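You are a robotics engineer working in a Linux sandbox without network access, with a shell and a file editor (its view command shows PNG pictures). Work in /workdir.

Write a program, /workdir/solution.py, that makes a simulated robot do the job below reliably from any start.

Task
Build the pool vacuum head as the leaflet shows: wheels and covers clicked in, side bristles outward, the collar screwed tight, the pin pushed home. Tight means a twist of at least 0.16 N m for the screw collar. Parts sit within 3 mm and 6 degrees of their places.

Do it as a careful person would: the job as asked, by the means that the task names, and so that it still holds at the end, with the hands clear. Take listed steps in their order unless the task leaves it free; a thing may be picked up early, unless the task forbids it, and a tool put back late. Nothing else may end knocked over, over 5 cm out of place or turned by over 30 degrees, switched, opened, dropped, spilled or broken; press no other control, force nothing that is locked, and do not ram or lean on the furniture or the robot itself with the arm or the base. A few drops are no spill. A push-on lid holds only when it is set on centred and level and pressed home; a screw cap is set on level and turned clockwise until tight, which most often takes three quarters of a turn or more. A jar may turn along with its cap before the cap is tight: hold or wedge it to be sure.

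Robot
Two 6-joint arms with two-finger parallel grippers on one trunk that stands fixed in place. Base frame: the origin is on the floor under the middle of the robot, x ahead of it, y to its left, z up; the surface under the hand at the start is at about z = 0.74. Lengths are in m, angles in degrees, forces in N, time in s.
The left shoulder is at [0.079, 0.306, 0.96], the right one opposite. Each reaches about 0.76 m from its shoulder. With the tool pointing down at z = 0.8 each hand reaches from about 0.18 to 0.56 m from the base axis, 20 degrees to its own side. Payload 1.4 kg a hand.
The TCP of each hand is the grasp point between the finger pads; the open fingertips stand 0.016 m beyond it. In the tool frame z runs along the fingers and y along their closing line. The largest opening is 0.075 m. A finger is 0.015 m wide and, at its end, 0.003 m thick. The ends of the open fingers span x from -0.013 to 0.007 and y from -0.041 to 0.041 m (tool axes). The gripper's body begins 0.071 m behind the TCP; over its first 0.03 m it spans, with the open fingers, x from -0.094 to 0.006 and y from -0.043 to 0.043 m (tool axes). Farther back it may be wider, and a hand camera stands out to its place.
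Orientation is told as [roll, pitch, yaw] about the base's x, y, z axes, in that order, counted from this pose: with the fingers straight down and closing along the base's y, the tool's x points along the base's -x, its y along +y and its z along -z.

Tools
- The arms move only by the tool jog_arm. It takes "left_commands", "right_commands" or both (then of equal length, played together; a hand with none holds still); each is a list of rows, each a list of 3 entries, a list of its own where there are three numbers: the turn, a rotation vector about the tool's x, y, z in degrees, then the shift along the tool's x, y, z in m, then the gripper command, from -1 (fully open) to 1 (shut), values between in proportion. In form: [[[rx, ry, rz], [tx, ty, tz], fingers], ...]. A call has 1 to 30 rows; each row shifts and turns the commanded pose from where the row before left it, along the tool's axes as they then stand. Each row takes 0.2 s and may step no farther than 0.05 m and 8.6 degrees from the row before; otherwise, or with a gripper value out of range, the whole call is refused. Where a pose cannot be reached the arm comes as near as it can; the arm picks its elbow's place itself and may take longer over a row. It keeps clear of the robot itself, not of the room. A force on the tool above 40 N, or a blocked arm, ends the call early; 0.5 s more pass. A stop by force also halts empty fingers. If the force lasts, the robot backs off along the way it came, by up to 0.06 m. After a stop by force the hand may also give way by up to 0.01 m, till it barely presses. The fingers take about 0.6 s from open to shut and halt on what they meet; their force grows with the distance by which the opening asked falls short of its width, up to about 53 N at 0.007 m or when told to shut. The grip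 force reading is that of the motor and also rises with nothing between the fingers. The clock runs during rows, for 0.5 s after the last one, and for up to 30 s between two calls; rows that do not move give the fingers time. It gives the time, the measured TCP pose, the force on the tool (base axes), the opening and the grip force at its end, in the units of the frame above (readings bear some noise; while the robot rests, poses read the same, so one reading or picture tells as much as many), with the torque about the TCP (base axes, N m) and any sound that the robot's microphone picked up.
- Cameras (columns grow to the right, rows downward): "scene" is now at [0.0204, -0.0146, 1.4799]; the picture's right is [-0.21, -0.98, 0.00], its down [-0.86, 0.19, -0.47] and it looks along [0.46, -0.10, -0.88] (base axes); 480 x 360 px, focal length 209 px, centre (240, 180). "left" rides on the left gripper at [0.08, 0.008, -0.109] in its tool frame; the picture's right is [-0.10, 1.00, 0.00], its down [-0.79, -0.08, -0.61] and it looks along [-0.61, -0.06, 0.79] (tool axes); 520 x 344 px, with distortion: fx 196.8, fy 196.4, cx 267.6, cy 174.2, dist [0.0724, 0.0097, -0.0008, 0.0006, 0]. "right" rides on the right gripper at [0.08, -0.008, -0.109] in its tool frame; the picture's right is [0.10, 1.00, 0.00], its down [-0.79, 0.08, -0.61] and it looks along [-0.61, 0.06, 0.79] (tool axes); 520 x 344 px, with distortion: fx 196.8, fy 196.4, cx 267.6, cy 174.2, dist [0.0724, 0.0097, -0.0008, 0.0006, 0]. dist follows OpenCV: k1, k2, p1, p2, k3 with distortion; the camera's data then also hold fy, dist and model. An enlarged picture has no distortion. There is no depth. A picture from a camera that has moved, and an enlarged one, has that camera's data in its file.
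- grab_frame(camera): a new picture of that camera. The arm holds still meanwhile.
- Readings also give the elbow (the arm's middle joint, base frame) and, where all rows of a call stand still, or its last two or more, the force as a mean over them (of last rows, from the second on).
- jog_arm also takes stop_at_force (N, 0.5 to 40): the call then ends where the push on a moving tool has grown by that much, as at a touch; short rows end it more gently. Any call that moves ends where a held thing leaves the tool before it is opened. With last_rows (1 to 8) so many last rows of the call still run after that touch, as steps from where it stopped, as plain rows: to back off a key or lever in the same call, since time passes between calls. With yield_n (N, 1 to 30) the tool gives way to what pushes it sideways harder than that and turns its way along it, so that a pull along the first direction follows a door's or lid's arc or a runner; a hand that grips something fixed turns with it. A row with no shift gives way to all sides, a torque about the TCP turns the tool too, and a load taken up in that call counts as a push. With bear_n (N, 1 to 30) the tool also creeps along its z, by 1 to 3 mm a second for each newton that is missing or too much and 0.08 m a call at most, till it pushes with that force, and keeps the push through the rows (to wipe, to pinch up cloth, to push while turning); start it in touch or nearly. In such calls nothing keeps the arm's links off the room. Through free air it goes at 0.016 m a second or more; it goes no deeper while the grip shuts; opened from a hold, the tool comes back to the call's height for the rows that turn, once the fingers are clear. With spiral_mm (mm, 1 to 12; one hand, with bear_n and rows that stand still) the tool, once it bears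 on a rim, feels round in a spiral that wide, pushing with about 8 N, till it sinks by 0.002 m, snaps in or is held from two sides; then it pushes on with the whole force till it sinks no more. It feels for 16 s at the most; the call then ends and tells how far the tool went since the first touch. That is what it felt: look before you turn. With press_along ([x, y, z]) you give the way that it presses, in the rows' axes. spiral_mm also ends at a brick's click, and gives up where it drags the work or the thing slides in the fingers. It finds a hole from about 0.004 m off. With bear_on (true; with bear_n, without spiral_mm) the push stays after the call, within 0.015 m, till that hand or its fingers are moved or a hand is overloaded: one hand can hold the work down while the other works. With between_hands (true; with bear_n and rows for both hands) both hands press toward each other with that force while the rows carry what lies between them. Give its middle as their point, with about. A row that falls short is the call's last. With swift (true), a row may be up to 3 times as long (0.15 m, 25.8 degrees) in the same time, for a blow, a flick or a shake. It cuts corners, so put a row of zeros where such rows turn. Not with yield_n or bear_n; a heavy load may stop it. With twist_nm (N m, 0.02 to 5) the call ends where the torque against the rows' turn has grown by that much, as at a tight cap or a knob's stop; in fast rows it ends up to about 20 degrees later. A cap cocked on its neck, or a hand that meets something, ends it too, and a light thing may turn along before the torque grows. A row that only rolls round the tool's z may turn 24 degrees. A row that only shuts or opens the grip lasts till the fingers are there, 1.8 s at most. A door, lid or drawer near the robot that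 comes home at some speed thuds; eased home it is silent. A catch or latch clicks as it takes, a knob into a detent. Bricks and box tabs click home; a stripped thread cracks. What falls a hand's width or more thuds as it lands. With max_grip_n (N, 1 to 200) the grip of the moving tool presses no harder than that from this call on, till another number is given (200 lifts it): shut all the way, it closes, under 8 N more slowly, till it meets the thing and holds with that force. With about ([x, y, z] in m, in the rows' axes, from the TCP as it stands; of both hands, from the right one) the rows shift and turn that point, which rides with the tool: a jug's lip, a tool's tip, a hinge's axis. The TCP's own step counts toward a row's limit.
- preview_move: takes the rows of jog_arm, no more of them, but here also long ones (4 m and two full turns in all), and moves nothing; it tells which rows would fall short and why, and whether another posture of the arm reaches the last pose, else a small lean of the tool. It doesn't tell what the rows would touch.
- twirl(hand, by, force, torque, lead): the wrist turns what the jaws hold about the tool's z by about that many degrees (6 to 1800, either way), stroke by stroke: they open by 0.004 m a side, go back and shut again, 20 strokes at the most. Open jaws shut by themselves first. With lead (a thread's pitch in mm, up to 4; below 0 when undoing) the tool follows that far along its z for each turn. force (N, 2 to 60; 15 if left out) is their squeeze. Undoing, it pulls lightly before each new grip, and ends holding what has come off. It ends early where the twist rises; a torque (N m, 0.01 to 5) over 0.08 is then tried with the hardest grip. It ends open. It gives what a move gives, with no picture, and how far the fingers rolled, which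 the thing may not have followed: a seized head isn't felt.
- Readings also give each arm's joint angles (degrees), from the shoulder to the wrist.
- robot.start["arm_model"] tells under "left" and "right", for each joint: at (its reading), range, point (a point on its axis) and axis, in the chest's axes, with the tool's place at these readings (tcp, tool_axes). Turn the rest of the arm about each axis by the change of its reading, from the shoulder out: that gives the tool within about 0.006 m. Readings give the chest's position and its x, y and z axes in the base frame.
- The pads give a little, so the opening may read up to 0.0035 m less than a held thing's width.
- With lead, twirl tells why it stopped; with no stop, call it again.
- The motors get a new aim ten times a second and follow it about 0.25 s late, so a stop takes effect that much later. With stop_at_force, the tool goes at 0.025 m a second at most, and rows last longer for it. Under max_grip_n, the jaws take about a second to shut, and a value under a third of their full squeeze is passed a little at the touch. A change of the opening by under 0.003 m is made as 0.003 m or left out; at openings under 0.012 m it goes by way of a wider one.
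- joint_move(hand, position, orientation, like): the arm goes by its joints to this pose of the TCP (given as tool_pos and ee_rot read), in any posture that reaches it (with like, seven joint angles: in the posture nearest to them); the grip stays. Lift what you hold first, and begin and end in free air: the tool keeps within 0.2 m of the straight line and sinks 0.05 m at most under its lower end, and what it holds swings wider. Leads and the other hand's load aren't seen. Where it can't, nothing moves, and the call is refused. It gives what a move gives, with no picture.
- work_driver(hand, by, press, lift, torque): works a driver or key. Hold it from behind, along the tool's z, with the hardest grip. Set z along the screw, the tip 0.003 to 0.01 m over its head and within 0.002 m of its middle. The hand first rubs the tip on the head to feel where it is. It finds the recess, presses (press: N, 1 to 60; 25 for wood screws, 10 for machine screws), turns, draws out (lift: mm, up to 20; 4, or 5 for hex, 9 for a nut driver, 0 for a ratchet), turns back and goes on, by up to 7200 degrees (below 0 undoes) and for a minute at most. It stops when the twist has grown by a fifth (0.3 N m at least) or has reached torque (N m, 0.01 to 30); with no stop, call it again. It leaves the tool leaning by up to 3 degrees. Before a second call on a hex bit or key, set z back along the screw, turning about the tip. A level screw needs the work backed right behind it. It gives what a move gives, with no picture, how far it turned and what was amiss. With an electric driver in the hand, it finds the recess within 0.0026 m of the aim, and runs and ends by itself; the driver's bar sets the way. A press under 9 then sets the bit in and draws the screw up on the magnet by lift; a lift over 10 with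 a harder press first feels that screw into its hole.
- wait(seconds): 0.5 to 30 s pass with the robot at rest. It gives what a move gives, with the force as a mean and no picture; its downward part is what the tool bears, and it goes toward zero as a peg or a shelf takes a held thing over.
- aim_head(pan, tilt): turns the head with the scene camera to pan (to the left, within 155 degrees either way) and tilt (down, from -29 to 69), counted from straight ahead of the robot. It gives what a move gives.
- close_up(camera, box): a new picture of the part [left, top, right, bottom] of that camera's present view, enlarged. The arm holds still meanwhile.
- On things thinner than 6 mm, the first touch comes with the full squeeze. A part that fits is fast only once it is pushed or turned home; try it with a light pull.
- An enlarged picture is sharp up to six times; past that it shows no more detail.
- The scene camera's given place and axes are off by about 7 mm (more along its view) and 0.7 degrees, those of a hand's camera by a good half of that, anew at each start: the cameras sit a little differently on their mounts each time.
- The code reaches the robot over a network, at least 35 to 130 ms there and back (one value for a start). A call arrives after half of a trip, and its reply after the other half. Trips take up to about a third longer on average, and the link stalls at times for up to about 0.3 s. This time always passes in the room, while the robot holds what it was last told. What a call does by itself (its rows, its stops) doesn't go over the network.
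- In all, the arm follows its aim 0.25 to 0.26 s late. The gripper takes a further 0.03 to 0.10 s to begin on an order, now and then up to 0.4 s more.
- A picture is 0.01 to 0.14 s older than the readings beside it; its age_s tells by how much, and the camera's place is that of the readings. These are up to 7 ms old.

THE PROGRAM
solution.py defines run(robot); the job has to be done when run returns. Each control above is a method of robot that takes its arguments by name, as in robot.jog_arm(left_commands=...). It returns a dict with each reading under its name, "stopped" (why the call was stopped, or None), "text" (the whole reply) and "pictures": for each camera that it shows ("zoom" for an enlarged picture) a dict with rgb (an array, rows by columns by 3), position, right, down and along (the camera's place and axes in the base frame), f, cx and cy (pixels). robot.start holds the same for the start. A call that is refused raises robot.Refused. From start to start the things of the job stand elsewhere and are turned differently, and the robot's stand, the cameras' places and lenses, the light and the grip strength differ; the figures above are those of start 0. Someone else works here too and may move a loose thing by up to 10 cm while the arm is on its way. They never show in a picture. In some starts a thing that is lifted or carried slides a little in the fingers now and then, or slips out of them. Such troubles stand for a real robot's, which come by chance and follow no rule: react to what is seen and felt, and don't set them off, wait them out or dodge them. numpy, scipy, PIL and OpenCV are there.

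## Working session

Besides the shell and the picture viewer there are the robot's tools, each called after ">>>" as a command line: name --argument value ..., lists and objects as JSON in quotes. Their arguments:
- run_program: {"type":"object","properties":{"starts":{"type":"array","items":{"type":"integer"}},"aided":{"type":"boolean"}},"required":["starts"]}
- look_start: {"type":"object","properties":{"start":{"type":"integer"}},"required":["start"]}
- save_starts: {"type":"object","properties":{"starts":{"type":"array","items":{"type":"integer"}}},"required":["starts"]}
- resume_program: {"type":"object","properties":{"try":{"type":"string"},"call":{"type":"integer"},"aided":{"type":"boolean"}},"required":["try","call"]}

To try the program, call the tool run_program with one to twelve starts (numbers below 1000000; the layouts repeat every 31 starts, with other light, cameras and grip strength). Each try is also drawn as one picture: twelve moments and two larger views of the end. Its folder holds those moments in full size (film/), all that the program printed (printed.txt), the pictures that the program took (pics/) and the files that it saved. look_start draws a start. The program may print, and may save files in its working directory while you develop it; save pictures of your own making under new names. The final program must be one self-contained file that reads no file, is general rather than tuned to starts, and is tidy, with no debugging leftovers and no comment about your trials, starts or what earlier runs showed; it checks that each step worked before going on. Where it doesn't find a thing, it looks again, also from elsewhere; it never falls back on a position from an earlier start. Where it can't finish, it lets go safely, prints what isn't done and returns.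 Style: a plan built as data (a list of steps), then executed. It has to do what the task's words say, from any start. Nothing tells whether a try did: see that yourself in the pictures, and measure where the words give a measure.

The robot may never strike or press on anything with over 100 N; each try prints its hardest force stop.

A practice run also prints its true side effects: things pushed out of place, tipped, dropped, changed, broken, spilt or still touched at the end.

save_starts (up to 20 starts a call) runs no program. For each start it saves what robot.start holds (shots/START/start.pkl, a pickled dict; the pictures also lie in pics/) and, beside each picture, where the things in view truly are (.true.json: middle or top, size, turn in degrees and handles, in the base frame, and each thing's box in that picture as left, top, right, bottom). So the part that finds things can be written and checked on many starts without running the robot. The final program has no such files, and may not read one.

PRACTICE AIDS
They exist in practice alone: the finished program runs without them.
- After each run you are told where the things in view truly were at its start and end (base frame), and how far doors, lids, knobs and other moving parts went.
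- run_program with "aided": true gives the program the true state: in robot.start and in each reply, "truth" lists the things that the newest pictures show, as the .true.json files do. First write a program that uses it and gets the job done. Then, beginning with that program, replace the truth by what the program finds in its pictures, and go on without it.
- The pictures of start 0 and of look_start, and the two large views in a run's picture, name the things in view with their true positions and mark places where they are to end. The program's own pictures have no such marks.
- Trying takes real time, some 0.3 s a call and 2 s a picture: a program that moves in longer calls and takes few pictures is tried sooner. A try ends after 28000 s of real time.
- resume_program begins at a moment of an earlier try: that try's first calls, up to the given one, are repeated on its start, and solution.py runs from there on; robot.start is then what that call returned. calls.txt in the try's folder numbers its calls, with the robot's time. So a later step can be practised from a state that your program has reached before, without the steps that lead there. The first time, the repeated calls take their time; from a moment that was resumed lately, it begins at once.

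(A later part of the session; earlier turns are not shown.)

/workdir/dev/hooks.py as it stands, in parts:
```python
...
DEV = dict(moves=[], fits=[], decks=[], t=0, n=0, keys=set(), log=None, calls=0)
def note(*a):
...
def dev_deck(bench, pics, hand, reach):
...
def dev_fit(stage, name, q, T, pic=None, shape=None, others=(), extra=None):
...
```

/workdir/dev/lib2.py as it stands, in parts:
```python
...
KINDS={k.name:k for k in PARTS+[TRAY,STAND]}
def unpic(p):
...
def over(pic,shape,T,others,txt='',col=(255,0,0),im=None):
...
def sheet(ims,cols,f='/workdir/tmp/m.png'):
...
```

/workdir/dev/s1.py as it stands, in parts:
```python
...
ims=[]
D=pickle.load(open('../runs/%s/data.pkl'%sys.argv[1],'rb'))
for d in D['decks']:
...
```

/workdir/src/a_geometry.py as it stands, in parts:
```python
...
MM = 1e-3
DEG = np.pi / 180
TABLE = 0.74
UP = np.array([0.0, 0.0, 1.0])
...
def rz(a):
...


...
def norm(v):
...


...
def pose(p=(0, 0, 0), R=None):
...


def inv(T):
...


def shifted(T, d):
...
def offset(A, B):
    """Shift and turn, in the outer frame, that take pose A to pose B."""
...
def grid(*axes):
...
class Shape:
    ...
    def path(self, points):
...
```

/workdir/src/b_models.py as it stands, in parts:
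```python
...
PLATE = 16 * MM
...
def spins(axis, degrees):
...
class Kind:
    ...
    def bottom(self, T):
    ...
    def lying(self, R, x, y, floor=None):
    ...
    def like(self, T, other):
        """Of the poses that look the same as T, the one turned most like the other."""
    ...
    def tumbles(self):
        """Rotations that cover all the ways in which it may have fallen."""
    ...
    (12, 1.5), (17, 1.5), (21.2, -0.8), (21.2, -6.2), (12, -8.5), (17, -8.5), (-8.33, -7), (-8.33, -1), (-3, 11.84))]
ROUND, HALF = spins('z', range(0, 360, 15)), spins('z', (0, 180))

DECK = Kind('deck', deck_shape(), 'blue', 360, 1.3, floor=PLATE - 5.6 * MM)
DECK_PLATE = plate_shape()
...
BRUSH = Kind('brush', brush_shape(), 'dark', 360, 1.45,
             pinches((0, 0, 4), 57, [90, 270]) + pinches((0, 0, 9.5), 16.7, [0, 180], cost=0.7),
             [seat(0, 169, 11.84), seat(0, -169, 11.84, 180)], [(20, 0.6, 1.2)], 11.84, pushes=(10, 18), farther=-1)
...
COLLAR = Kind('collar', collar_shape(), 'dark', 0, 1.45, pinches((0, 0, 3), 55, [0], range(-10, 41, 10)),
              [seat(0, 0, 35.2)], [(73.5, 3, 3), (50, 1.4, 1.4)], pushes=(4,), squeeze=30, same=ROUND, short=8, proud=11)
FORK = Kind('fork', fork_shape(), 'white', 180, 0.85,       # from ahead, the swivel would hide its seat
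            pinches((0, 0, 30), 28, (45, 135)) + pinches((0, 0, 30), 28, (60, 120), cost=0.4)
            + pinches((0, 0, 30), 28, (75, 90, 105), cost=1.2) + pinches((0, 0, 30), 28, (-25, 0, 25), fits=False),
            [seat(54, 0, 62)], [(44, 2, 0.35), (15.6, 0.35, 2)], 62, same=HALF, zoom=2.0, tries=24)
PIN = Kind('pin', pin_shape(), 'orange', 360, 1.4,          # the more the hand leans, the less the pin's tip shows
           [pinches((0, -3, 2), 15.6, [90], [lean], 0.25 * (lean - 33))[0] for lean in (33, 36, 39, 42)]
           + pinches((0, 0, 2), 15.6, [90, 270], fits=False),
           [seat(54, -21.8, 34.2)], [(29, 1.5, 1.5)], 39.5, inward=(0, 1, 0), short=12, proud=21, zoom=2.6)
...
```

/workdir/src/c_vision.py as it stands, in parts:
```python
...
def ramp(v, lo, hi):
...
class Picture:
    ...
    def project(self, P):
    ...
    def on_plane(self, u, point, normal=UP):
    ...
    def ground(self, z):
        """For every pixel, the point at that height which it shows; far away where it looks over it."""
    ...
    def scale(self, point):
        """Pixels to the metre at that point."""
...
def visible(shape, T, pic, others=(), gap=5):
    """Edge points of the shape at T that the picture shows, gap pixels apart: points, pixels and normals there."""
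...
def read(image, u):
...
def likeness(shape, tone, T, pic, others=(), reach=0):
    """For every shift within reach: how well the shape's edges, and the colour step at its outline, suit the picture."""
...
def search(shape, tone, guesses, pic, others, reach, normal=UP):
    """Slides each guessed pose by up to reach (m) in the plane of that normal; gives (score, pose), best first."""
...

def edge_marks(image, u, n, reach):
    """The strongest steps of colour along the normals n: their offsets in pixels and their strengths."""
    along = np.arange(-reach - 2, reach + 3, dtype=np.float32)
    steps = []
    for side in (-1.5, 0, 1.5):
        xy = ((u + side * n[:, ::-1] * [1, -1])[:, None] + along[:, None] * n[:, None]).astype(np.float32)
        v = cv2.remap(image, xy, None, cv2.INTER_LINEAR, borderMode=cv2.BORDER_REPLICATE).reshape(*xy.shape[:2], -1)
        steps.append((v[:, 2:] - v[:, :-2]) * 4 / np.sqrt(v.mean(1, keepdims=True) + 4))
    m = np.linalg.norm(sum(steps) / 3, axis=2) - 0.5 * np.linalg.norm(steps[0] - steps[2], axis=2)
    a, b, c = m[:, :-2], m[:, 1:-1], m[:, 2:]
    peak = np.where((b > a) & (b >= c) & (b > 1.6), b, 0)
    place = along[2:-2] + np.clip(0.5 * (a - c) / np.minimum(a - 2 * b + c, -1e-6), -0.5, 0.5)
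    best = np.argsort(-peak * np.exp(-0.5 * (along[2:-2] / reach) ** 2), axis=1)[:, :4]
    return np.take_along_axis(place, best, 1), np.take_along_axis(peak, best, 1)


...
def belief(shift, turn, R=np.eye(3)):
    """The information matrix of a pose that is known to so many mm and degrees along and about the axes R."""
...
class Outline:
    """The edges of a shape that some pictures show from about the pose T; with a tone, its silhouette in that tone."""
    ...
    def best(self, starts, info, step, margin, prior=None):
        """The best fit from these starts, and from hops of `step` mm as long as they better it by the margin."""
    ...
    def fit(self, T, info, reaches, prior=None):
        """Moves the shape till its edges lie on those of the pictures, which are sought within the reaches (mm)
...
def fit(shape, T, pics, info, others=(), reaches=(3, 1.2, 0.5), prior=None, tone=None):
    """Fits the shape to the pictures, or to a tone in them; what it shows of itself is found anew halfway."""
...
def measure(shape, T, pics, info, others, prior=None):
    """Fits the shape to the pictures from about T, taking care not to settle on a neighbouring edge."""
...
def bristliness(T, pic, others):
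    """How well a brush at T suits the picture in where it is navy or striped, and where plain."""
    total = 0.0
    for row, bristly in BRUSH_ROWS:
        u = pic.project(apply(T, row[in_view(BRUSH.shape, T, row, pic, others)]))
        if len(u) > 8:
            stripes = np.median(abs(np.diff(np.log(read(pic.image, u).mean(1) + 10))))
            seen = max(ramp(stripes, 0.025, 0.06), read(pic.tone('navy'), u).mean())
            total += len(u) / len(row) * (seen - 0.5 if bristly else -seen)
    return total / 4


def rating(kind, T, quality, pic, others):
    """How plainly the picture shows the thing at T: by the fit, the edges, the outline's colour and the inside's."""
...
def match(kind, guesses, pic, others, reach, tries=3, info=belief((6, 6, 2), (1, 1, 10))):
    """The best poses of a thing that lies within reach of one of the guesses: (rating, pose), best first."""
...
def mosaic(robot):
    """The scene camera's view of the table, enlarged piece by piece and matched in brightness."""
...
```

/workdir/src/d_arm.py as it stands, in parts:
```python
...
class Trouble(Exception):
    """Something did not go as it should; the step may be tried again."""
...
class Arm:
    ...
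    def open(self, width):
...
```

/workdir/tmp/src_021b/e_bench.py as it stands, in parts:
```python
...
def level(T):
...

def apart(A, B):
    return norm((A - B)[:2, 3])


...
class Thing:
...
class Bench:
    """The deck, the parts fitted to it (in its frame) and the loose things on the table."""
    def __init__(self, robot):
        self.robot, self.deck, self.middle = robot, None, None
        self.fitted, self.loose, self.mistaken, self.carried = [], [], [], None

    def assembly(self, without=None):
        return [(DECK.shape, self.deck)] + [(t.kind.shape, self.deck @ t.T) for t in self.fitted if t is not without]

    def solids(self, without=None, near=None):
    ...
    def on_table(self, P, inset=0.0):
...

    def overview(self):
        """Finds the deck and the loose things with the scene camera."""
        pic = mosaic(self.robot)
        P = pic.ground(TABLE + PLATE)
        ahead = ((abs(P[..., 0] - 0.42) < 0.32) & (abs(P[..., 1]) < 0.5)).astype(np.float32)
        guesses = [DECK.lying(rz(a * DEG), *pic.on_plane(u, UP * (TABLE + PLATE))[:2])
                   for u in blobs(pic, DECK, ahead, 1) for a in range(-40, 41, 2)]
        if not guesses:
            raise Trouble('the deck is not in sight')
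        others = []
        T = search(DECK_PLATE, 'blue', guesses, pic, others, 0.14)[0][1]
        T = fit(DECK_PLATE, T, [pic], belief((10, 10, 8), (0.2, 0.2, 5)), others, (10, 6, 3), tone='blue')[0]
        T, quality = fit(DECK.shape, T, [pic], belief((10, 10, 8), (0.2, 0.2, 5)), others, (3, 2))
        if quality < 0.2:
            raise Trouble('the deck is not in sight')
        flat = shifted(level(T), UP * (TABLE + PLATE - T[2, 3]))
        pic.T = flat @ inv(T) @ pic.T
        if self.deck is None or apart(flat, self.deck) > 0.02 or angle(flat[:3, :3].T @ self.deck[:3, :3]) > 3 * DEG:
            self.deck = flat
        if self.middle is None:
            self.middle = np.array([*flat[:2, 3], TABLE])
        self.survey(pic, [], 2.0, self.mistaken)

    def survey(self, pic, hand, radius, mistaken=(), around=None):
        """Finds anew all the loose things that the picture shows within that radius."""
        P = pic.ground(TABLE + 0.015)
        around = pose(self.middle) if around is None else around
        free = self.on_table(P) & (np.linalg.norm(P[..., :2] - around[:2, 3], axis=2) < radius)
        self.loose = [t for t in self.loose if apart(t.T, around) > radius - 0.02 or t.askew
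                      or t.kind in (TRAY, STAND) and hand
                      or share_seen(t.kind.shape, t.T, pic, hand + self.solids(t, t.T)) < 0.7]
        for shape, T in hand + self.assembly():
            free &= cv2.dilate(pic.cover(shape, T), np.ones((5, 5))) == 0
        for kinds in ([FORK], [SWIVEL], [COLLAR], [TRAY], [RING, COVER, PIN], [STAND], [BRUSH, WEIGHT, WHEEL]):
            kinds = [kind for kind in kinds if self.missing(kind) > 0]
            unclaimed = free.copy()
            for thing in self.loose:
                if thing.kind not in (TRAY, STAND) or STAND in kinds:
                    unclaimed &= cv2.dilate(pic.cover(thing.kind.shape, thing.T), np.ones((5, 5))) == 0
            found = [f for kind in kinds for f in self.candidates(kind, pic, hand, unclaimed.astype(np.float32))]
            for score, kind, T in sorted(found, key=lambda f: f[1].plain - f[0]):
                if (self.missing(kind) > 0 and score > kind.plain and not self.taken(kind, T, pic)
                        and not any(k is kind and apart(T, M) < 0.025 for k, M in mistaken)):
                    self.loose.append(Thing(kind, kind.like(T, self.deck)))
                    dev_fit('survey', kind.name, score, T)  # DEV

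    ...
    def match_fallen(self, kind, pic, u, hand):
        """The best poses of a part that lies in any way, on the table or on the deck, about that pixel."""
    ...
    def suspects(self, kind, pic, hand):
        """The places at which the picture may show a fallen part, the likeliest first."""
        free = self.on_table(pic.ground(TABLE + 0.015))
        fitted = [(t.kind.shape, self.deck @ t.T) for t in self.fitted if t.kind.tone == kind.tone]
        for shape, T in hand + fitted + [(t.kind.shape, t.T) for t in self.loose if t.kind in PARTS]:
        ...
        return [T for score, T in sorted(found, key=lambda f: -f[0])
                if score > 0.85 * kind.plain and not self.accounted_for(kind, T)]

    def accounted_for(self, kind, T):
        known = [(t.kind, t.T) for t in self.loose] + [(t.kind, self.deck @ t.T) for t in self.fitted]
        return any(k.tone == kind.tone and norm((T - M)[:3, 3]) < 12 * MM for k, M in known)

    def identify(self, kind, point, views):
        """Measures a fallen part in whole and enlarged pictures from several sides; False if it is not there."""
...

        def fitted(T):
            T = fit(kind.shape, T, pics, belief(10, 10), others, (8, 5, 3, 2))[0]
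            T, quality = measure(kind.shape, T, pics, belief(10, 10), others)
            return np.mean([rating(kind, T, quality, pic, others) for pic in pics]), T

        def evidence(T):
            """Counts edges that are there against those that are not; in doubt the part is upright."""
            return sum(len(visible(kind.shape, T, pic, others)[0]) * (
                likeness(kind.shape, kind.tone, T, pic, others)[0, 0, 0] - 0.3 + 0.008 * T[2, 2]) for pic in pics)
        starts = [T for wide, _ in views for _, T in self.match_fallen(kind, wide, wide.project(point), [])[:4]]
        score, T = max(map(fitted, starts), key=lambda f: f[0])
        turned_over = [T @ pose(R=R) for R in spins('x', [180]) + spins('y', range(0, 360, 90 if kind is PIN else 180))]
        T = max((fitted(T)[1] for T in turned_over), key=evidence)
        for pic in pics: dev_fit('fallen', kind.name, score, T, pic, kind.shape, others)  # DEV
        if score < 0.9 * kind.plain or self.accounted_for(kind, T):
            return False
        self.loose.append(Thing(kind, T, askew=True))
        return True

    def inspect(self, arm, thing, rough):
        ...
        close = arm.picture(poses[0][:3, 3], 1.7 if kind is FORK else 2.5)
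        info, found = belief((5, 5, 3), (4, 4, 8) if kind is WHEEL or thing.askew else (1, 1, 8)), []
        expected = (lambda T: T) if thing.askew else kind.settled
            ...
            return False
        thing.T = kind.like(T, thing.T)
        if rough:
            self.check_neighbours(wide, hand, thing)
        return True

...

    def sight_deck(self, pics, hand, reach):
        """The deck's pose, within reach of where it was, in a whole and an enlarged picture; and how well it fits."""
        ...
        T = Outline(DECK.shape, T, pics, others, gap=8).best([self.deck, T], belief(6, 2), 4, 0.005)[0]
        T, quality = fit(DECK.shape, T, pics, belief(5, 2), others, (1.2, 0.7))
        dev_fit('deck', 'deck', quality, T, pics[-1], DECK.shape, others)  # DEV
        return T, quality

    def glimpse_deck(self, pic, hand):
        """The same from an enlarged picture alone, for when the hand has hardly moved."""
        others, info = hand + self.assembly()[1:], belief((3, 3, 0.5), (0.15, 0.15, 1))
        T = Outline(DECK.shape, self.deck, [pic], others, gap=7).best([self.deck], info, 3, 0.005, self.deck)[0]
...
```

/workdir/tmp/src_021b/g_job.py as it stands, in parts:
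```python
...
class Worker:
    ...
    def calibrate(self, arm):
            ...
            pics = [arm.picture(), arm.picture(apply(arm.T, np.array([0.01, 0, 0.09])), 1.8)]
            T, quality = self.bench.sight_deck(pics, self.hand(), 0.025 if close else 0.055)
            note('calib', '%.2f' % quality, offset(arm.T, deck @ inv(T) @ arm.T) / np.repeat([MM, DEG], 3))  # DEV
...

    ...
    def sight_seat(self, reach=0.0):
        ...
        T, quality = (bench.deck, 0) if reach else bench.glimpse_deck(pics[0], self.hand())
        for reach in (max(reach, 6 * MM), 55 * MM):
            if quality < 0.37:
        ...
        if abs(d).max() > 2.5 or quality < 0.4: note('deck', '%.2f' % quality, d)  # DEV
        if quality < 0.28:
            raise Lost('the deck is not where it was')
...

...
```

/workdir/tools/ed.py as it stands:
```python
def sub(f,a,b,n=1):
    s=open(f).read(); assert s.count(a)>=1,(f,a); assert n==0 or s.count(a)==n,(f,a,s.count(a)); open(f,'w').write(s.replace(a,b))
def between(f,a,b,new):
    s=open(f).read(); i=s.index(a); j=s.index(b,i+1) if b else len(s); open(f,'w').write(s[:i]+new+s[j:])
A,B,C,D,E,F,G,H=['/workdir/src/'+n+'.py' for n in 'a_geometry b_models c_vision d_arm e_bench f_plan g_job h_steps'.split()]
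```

```bash
cd /workdir; cat > /tmp/e5.py <<'E'
from ed import *
sub(C,'ramp(stripes, 0.025, 0.06)','ramp(stripes, 0.06, 0.12)')
sub(B,'''ROUND, HALF = spins('z', range(0, 360, 15)), spins('z', (0, 180))
''','''ROUND, HALF = spins('z', range(0, 360, 15)), spins('z', (0, 180))
FLIPS = HALF + spins('x', [180]) + spins('y', [180])
''')
sub(E,'''def apart(A, B):''','''def grounded(T):
    """The deck's pose T, set flat on the table."""
    return shifted(level(T), UP * (TABLE + PLATE - T[2, 3]))


def apart(A, B):''')
sub(E,'''        self.robot, self.deck, self.middle = robot, None, None
''','''        self.robot, self.deck, self.middle = robot, None, None
        self.correction = pose()                        # of the scene camera's given place
''')
sub(E,'''    def assembly(self, without=None):
        return [(DECK.shape, self.deck)] + [(t.kind.shape, self.deck @ t.T) for t in self.fitted if t is not without]
''','''    def mounted(self, deck, without=None):
        return [(t.kind.shape, deck @ t.T) for t in self.fitted if t is not without]

    def assembly(self, without=None):
        return [(DECK.shape, self.deck)] + self.mounted(self.deck, without)
''')
between(E,'    def overview(self):','    def survey(self, pic','''    def find_deck(self, pic):
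        """The deck's pose in a picture of the whole table, and how well it fits."""
        P = pic.ground(TABLE + PLATE)
        ahead = ((abs(P[..., 0] - 0.42) < 0.32) & (abs(P[..., 1]) < 0.5)).astype(np.float32)
        guesses = [DECK.lying(rz(a * DEG), *pic.on_plane(u, UP * (TABLE + PLATE))[:2])
                   for u in blobs(pic, DECK, ahead, 1) for a in range(-40, 41, 2)]
        if not guesses:
            return None, 0.0
        T = search(DECK_PLATE, 'blue', guesses, pic, (), 0.14)[0][1]
        info = belief((10, 10, 8 if self.deck is None else 0.3), (0.2, 0.2, 5))
        T = fit(DECK_PLATE, T, [pic], info, self.mounted(T), (10, 6, 3), tone='blue')[0]
        return fit(DECK.shape, T, [pic], info, self.mounted(T), (3, 2))

    def overview(self):
        """Finds the deck and the loose things with the scene camera."""
        pic = mosaic(self.robot)
        pic.T = self.correction @ pic.T
        T, quality = self.find_deck(pic)
        note('overview', '%.2f' % quality, None if self.deck is None or T is None else offset(self.deck, T) / np.repeat([MM, DEG], 3))  # DEV
        if self.deck is None:
            if quality < 0.2:
                raise Trouble('the deck is not in sight')
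            self.correction, self.middle = grounded(T) @ inv(T), np.array([*T[:2, 3], TABLE])
            pic.T = self.correction @ pic.T
        if quality >= 0.2:
            self.deck = grounded(T)
        self.survey(pic, [], 2.0, self.mistaken)

''')
between(E,'        free = self.on_table(pic.ground(TABLE + 0.015))\n        fitted','        fitted = [(t.kind.shape, self.deck','''        free = self.on_table(pic.ground(TABLE + 0.015), 8 * MM) & self.on_table(pic.ground(TABLE), 8 * MM)
''')
sub(E,'''                if score > 0.85 * kind.plain and not self.accounted_for(kind, T)]
''','''                if score > 0.85 * kind.plain and self.on_table(T[:3, 3], 8 * MM) and not self.accounted_for(kind, T)]
''')
sub(E,'''        return any(k.tone == kind.tone and norm((T - M)[:3, 3]) < 12 * MM for k, M in known)''',
'''        return any(k.tone == kind.tone and norm((T - M)[:3, 3]) < (24 if k is COLLAR else 12) * MM for k, M in known)''')
between(E,'        def fitted(T):','        for pic in pics: dev_fit','''        def fitted(T):
            T = fit(kind.shape, T, pics, belief(10, 10), others, (8, 5, 3, 2))[0]
            T, quality = measure(kind.shape, T, pics, belief(10, 10), others)
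            sunk = max(0, TABLE - kind.bottom(T) - 4 * MM) / 0.01
            return np.mean([rating(kind, T, quality, pic, others) for pic in pics]) - sunk, T

        def evidence(found):
            """Counts edges that are there against those that are not; in doubt the part is upright."""
            T = found[1]
            return sum(len(visible(kind.shape, T, pic, others)[0]) * (
                likeness(kind.shape, kind.tone, T, pic, others)[0, 0, 0] - 0.3 + 0.008 * T[2, 2]) for pic in pics)
        starts = [T for wide, _ in views for _, T in self.match_fallen(kind, wide, wide.project(point), [])[:4]]
        T = max(map(fitted, starts), key=lambda f: f[0])[1]
        found = [fitted(T @ pose(R=R)) for R in FLIPS + spins('y', (90, 270)) * (kind is PIN)]
        score, T = max((f for f in found if f[0] > max(score for score, _ in found) - 0.12), key=evidence)
''')
sub(E,'''        info, found = belief((5, 5, 3), (4''','''        if rough and kind is BRUSH:
            poses += [match(kind, [poses[0] @ pose(R=R)], close, others, 0.013)[0][1] for R in FLIPS[1:]]
        info, found = belief((5, 5, 3), (4''')
sub(E,'''        thing.T = kind.like(T, thing.T)
        if rough:''','''        thing.T = kind.like(T, thing.T)
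        thing.askew |= kind is BRUSH and T[2, 2] < 0
        if rough:''')
between(E,'    def sight_deck(self','        T, quality = fit(DECK.shape, T, pics, belief(5, 2)','''    def sight_deck(self, pics, hand, reach, calibrated=True):
        """The deck's pose, within reach of where it was, in a whole and an enlarged picture; and how well it fits."""
        dev_deck(self, pics, hand, reach)  # DEV
        others, T, r = hand + self.mounted(self.deck), self.deck, reach / MM
        info = belief((r / 2, r / 2, 1), (0.4, 0.4, r / 6)) if calibrated else belief(r / 2, r / 8)
        for reaches in [(30, 20), (12, 8), (5, 3)][reach <= 20 * MM:]:
            T = Outline(DECK.shape, T, pics[:1], others, 'blue').fit(T, info, reaches, grounded(self.deck))[0]
        T = Outline(DECK.shape, T, pics, others, gap=8).best([self.deck, T], belief(6, 2), 4, 0.005)[0]
''')
sub(E,'''        dev_fit('deck', 'deck', quality, T, pics[-1], DECK.shape, others)  # DEV
        return T, quality
''','''        dev_fit('deck', 'deck', quality, T, pics[-1], DECK.shape, others)  # DEV
        afloat = abs(T[2, 3] - TABLE - PLATE) > 5 * MM or T[2, 2] < np.cos(2.5 * DEG)
        return T, 0.0 if calibrated and afloat else quality
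''')
sub(E,"others, info = hand + self.assembly()[1:], belief((3, 3, 0.5)","others, info = hand + self.mounted(self.deck), belief((3, 3, 0.5)")
sub(G,'0.025 if close else 0.055)','0.025 if close else 0.055, calibrated=False)')
sub(G,'for reach in (max(reach, 6 * MM), 55 * MM):','for reach in (max(reach, 6 * MM), 30 * MM):')
sub(G,'if quality < 0.28:','if quality < 0.3:')
E
cd tools; PYTHONPATH=. python /tmp/e5.py; cd ../dev; cat > s9.py <<'E'
from lib2 import *
import lib2, json
from PIL import Image
lib2.note=lambda *a: print('  ',*a)
class Fake:
    def __init__(s,run,n): s.run,s.n=run,n
    def aim_head(s,**k): pass
    def load(s,key):
        f='../runs/%s/pics/%03d_%s'%(s.run,s.n,key); s.n+=1; j=json.load(open(f+'.json')); j={k:np.array(v) if isinstance(v,list) else v for k,v in j.items()}
        j['rgb']=np.array(Image.open(f+'.png').convert('RGB')); j.setdefault('f',j.get('focal_px',j.get('fx'))); return dict(pictures={key:j})
    def grab_frame(s,camera): return s.load('scene')
    def close_up(s,camera,box): return s.load('zoom')
if __name__=='__main__':
  for st in sys.argv[1:]:
    run='021_start'+st; N=sorted(int(os.path.basename(f).split('_')[0]) for f in glob.glob('../runs/%s/pics/*_scene.png'%run))[1:]
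    T=[float(l.split()[1]) for l in open('../runs/%s/calls.txt'%run) if 'aim_head' in l]; C=[int(l.split()[0]) for l in open('../runs/%s/calls.txt'%run) if 'aim_head' in l]
    S=[pickle.load(open(f,'rb')) for f in sorted(glob.glob('../runs/%s/state/*.pkl'%run))]; B=Bench(None); B.survey=lambda *a:None; print(run)
    for n,c in list(zip(N,C))[:5]:
        s=[s for s in S if s['calls']<c]
        if s: B.fitted=[Thing(KINDS[k],M) for k,M in s[-1]['fitted']]; B.deck=s[-1]['deck']
        B.robot=Fake(run,n); print(n,len(B.fitted),end=''); B.overview()
E
cat ../runs/021_start97/pics/009_zoom.json; OMP_NUM_THREADS=1 python s9.py 93 97 101 104 109 111 112
```

```text
{"position": [0.0247, -0.0001, 1.4824], "right": [-0.0002, -1.0, 0.0], "down": [-0.8664, 0.0002, -0.4994], "along": [0.4994, -0.0001, -0.8664], "f": 887.7, "cx": 960.0, "cy": 320.0, "age_s": 0.126}021_start93
8 0   overview 0.53 None
215 1   overview 0.52 [ 0.12 -0.66 -0.22 -0.15  0.02 -0.15]
1583 19   overview 0.44 [-4.29 11.63  0.15  0.3   0.62 -3.86]
1624 19   overview 0.46 [-7.79 22.14  0.15  0.32  0.6  -7.67]
021_start97
8 0   overview 0.53 None
969 12   overview 0.48 [-0.21 -0.25  0.04 -0.29  0.27  0.23]
1078 13   overview 0.47 [-0.21 -0.46 -0.49  0.19  0.2  -0.35]
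1091 13   overview 0.47 [-0.21 -0.46 -0.49  0.17  0.22 -0.36]
1104 13   overview 0.48 [-0.22 -0.46 -0.5   0.19  0.21 -0.34]
021_start101
8 0   overview 0.51 None
553 7   overview 0.49 [-0.13  0.12  0.06  0.25 -0.13  0.01]
1028 13   overview 0.46 [-0.18  0.48 -0.24  0.22  0.63 -0.06]
1098 13   overview 0.46 [-0.16  0.51 -0.25  0.21  0.62 -0.07]
1137 13   overview 0.46 [-0.17  0.49 -0.25  0.22  0.62 -0.06]
021_start104
8 0   overview 0.51 None
190 1   overview 0.51 [-0.55  0.85 -0.35  0.2   0.26 -0.09]
1864 17   overview 0.43 [-10.84 -21.15   0.1   -0.6    0.35   0.23]
1894 17   overview 0.43 [-10.84 -21.15   0.1   -0.6    0.34   0.23]
1928 17   overview 0.43 [-10.84 -21.14   0.1   -0.61   0.34   0.23]
021_start109
9 0   overview 0.50 None
699 12   overview 0.45 [-1.08  1.62  0.27  0.16  0.07  0.34]
986 12   overview 0.45 [-0.91  1.77  0.25  0.13  0.08  0.26]
1005 12   overview 0.44 [-0.92  1.78  0.25  0.13  0.07  0.26]
1114 13   overview 0.44 [-0.71  0.82  0.21  0.14  0.23 -0.13]
021_start111
8 0   overview 0.50 None
1158 17   overview 0.41 [-11.83 -12.92   0.4   -0.2   -0.12  -2.36]
1178 17   overview 0.41 [-11.82 -12.88   0.4   -0.22  -0.12  -2.35]
1239 17   overview 0.42 [-29.28 -12.76   0.39  -0.18  -0.09  -0.76]
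1398 18   overview 0.43 [ 0.27 -0.67  0.71 -0.3  -0.18 -0.3 ]
021_start112
8 0   overview 0.51 None
1462 18   overview 0.45 [-0.05 -0.81  0.42  0.34  0.47  0.27]
1484 18   overview 0.45 [-0.06 -0.8   0.43  0.34  0.47  0.26]
```

```bash
cd /workdir/dev; cat > s10.py <<'E'
from lib2 import *
import lib2
ims=[]
def bench(d):
    B=Bench(None); B.deck,B.middle=d['deck'],d['middle']; B.fitted=[Thing(KINDS[n],T) for n,T in d['fitted']]; B.loose=[Thing(KINDS[n],T) for n,T in d['loose']]; return B
got={}
lib2.dev_fit=lambda st,name,score,T,*a: got.update(score=score,T=T)
for run in sys.argv[1:]:
    D=pickle.load(open('../runs/%s/data.pkl'%run,'rb'))
    for d in (D['views'] or [])[:7]:
        if not d['views']: continue
        B=bench(d); kind=KINDS[d['name']]; views=[[unpic(p) for p in v] for v in d['views']]; t=time.time()
        ok=B.identify(kind,d['T'][:3,3],views); T=got['T']; print(run,int(d['t']),kind.name,ok,'%.2f'%got['score'],T[:3,3]*1e3,T[2,:3],'%.0fs'%(time.time()-t))
        if got['score']>.8:
          for _,p in (views*3)[:3]:
            u=p.project(T[:3,3]); s=(1.2 if kind is FORK else 2)/(p.scale(T[:3,3])*MM); im=(255*(p.rgb/255.)**.6).astype(np.uint8); over(p,kind.shape,T,[],im=im)
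            im=cv2.warpAffine(im,np.float32([[s,0,100-s*u[0]],[0,s,80-s*u[1]]]),(200,160),flags=cv2.INTER_CUBIC)
            cv2.putText(im,'%s %d %s'%(run[9:],d['t'],ok),(3,12),0,.4,(255,0,0),1); ims.append(im)
sheet(ims,6)
E
OMP_NUM_THREADS=1 python s10.py 021_start{96,97,98,101,103,104,109,111}
```

```text
021_start97 1052 weight True 1.23 [425.73 401.73 751.42] [-0.05  0.    1.  ] 13s
021_start98 1492 ring True 2.10 [519.61 216.9  741.73] [ 0.05 -0.    1.  ] 7s
021_start98 1682 collar False 0.53 [630.11 413.29 769.38] [-0.    0.57 -0.82] 6s
021_start98 1728 collar False 0.50 [211.47 -55.18 768.26] [ 0.01 -0.93 -0.35] 7s
021_start101 1445 brush False 0.77 [ 233.41 -152.72  762.39] [ 0.01 -0.85  0.52] 21s
021_start101 1493 brush True 1.48 [ 525.31 -370.58  754.16] [ 0.06  0.77 -0.63] 27s
021_start101 1708 brush False 0.56 [ 619.17 -310.82  773.85] [ 0.64 -0.6  -0.48] 21s
021_start101 1745 brush False 0.57 [ 237.6  -330.11  775.36] [ 0.11 -0.99  0.11] 24s
021_start109 1044 brush False 0.53 [202.23 -80.16 769.73] [-0.24 -0.71  0.66] 23s
021_start109 1081 brush False 0.99 [334.31 -81.43 768.48] [ 0.3  -0.94 -0.16] 25s
```

View /workdir/tmp/m.png

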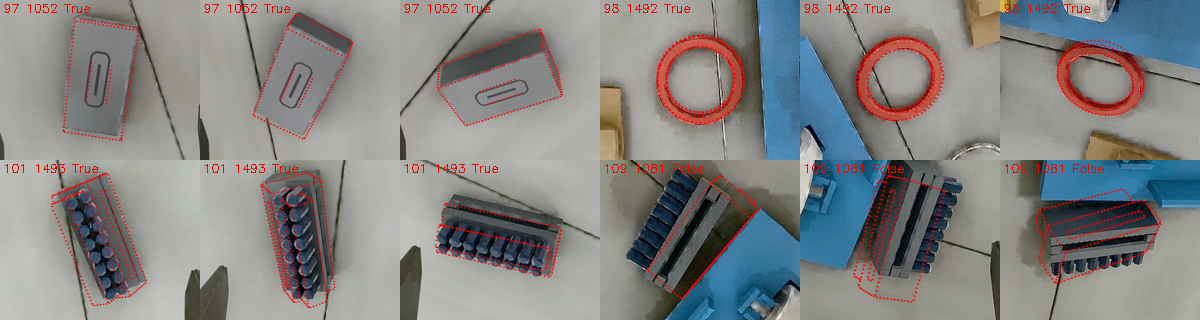

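```bash
cd /workdir; cat > /tmp/e6.py <<'E'
from ed import *
sub(C,'''def edge_marks(image''','''def search_views(kind, point, pics, others, reach):
    """The poses, within reach of the point and above the table, that suit several pictures best at once."""
    places, found = point + grid(*[np.linspace(-reach, reach, 25)] * 3), []
    shifts = [pic.project(places) - pic.project(point) for pic in pics]
    for R in kind.tumbles():
        scores = -50 * np.maximum(0, kind.lying(R, 0, 0, -3 * MM)[2, 3] - places[:, 2])
        for pic, shift in zip(pics, shifts):
            pixels = int(abs(shift).max()) + 1
            image = likeness(kind.shape, kind.tone, pose(point, R), pic, others, pixels).sum(0)
            scores += read(cv2.blur(cv2.dilate(image, np.ones((3, 3))), (3, 3)), shift + pixels)
        found.append((scores.max(), pose(places[scores.argmax()], R)))
    return [T for _, T in sorted(found, key=lambda f: -f[0])]


def edge_marks(image''')
between(E,'        def fitted(T):','        for pic in pics: dev_fit','''        def fitted(T):
            """The pictures' places are a little off, so each gets a last fit of its own."""
            T = fit(kind.shape, T, pics, belief(10, 10), others, (8, 5, 4, 3))[0]
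            fits = [(*measure(kind.shape, T, [pic], belief(1.5, 1), others), pic) for pic in pics]
            score = np.mean([rating(kind, *found, others) for found in fits])
            edges = sum(len(visible(kind.shape, own, pic, others)[0]) * (
                likeness(kind.shape, kind.tone, own, pic, others)[0, 0, 0] - 0.3 + 0.008 * T[2, 2]) for own, _, pic in fits)
            return score - max(0, TABLE - kind.bottom(T) - 4 * MM) / 0.01, edges, T
        starts = search_views(kind, point, [wide for wide, _ in views], [], 0.04 if kind is FORK else 0.026)[:12]
        T = max(map(fitted, starts), key=lambda f: f[0])[2]
        found = [fitted(T @ pose(R=R)) for R in FLIPS + spins('y', (90, 270)) * (kind is PIN)]
        score, _, T = max((f for f in found if f[0] > max(f[0] for f in found) - 0.15), key=lambda f: f[1])
''')
E
cd tools; PYTHONPATH=. python /tmp/e6.py; cd ../dev; OMP_NUM_THREADS=1 python s10.py 021_start{96,97,98,101,103,104,109,111}
```

```text
021_start97 1052 weight True 1.74 [426.2  401.68 750.68] [ 0.04 -0.02  1.  ] 11s
021_start98 1492 ring True 2.40 [519.73 217.13 742.16] [ 0.01 -0.01  1.  ] 7s
021_start98 1682 collar False 1.18 [653.68 416.75 766.12] [ 0.01 -0.95 -0.3 ] 7s
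021_start98 1728 collar False 0.78 [212.83 -69.95 763.99] [-0.11  0.98  0.17] 7s
021_start101 1445 brush False 0.80 [ 253.68 -135.93  795.36] [-0.02 -0.85  0.52] 17s
021_start101 1493 brush True 2.16 [ 527.62 -371.04  748.23] [0.   1.   0.03] 16s
021_start101 1708 brush False 0.50 [ 642.86 -238.4   783.9 ] [-0.13 -0.59  0.79] 14s
021_start101 1745 brush False 0.53 [ 227.76 -341.62  779.76] [ 0.72 -0.67  0.18] 17s
021_start109 1044 brush False 0.31 [178.68 -54.74 747.09] [ 0.    0.98 -0.18] 16s
021_start109 1081 brush True 2.00 [339.47 -87.44 751.92] [-0.    0.02 -1.  ] 17s
```

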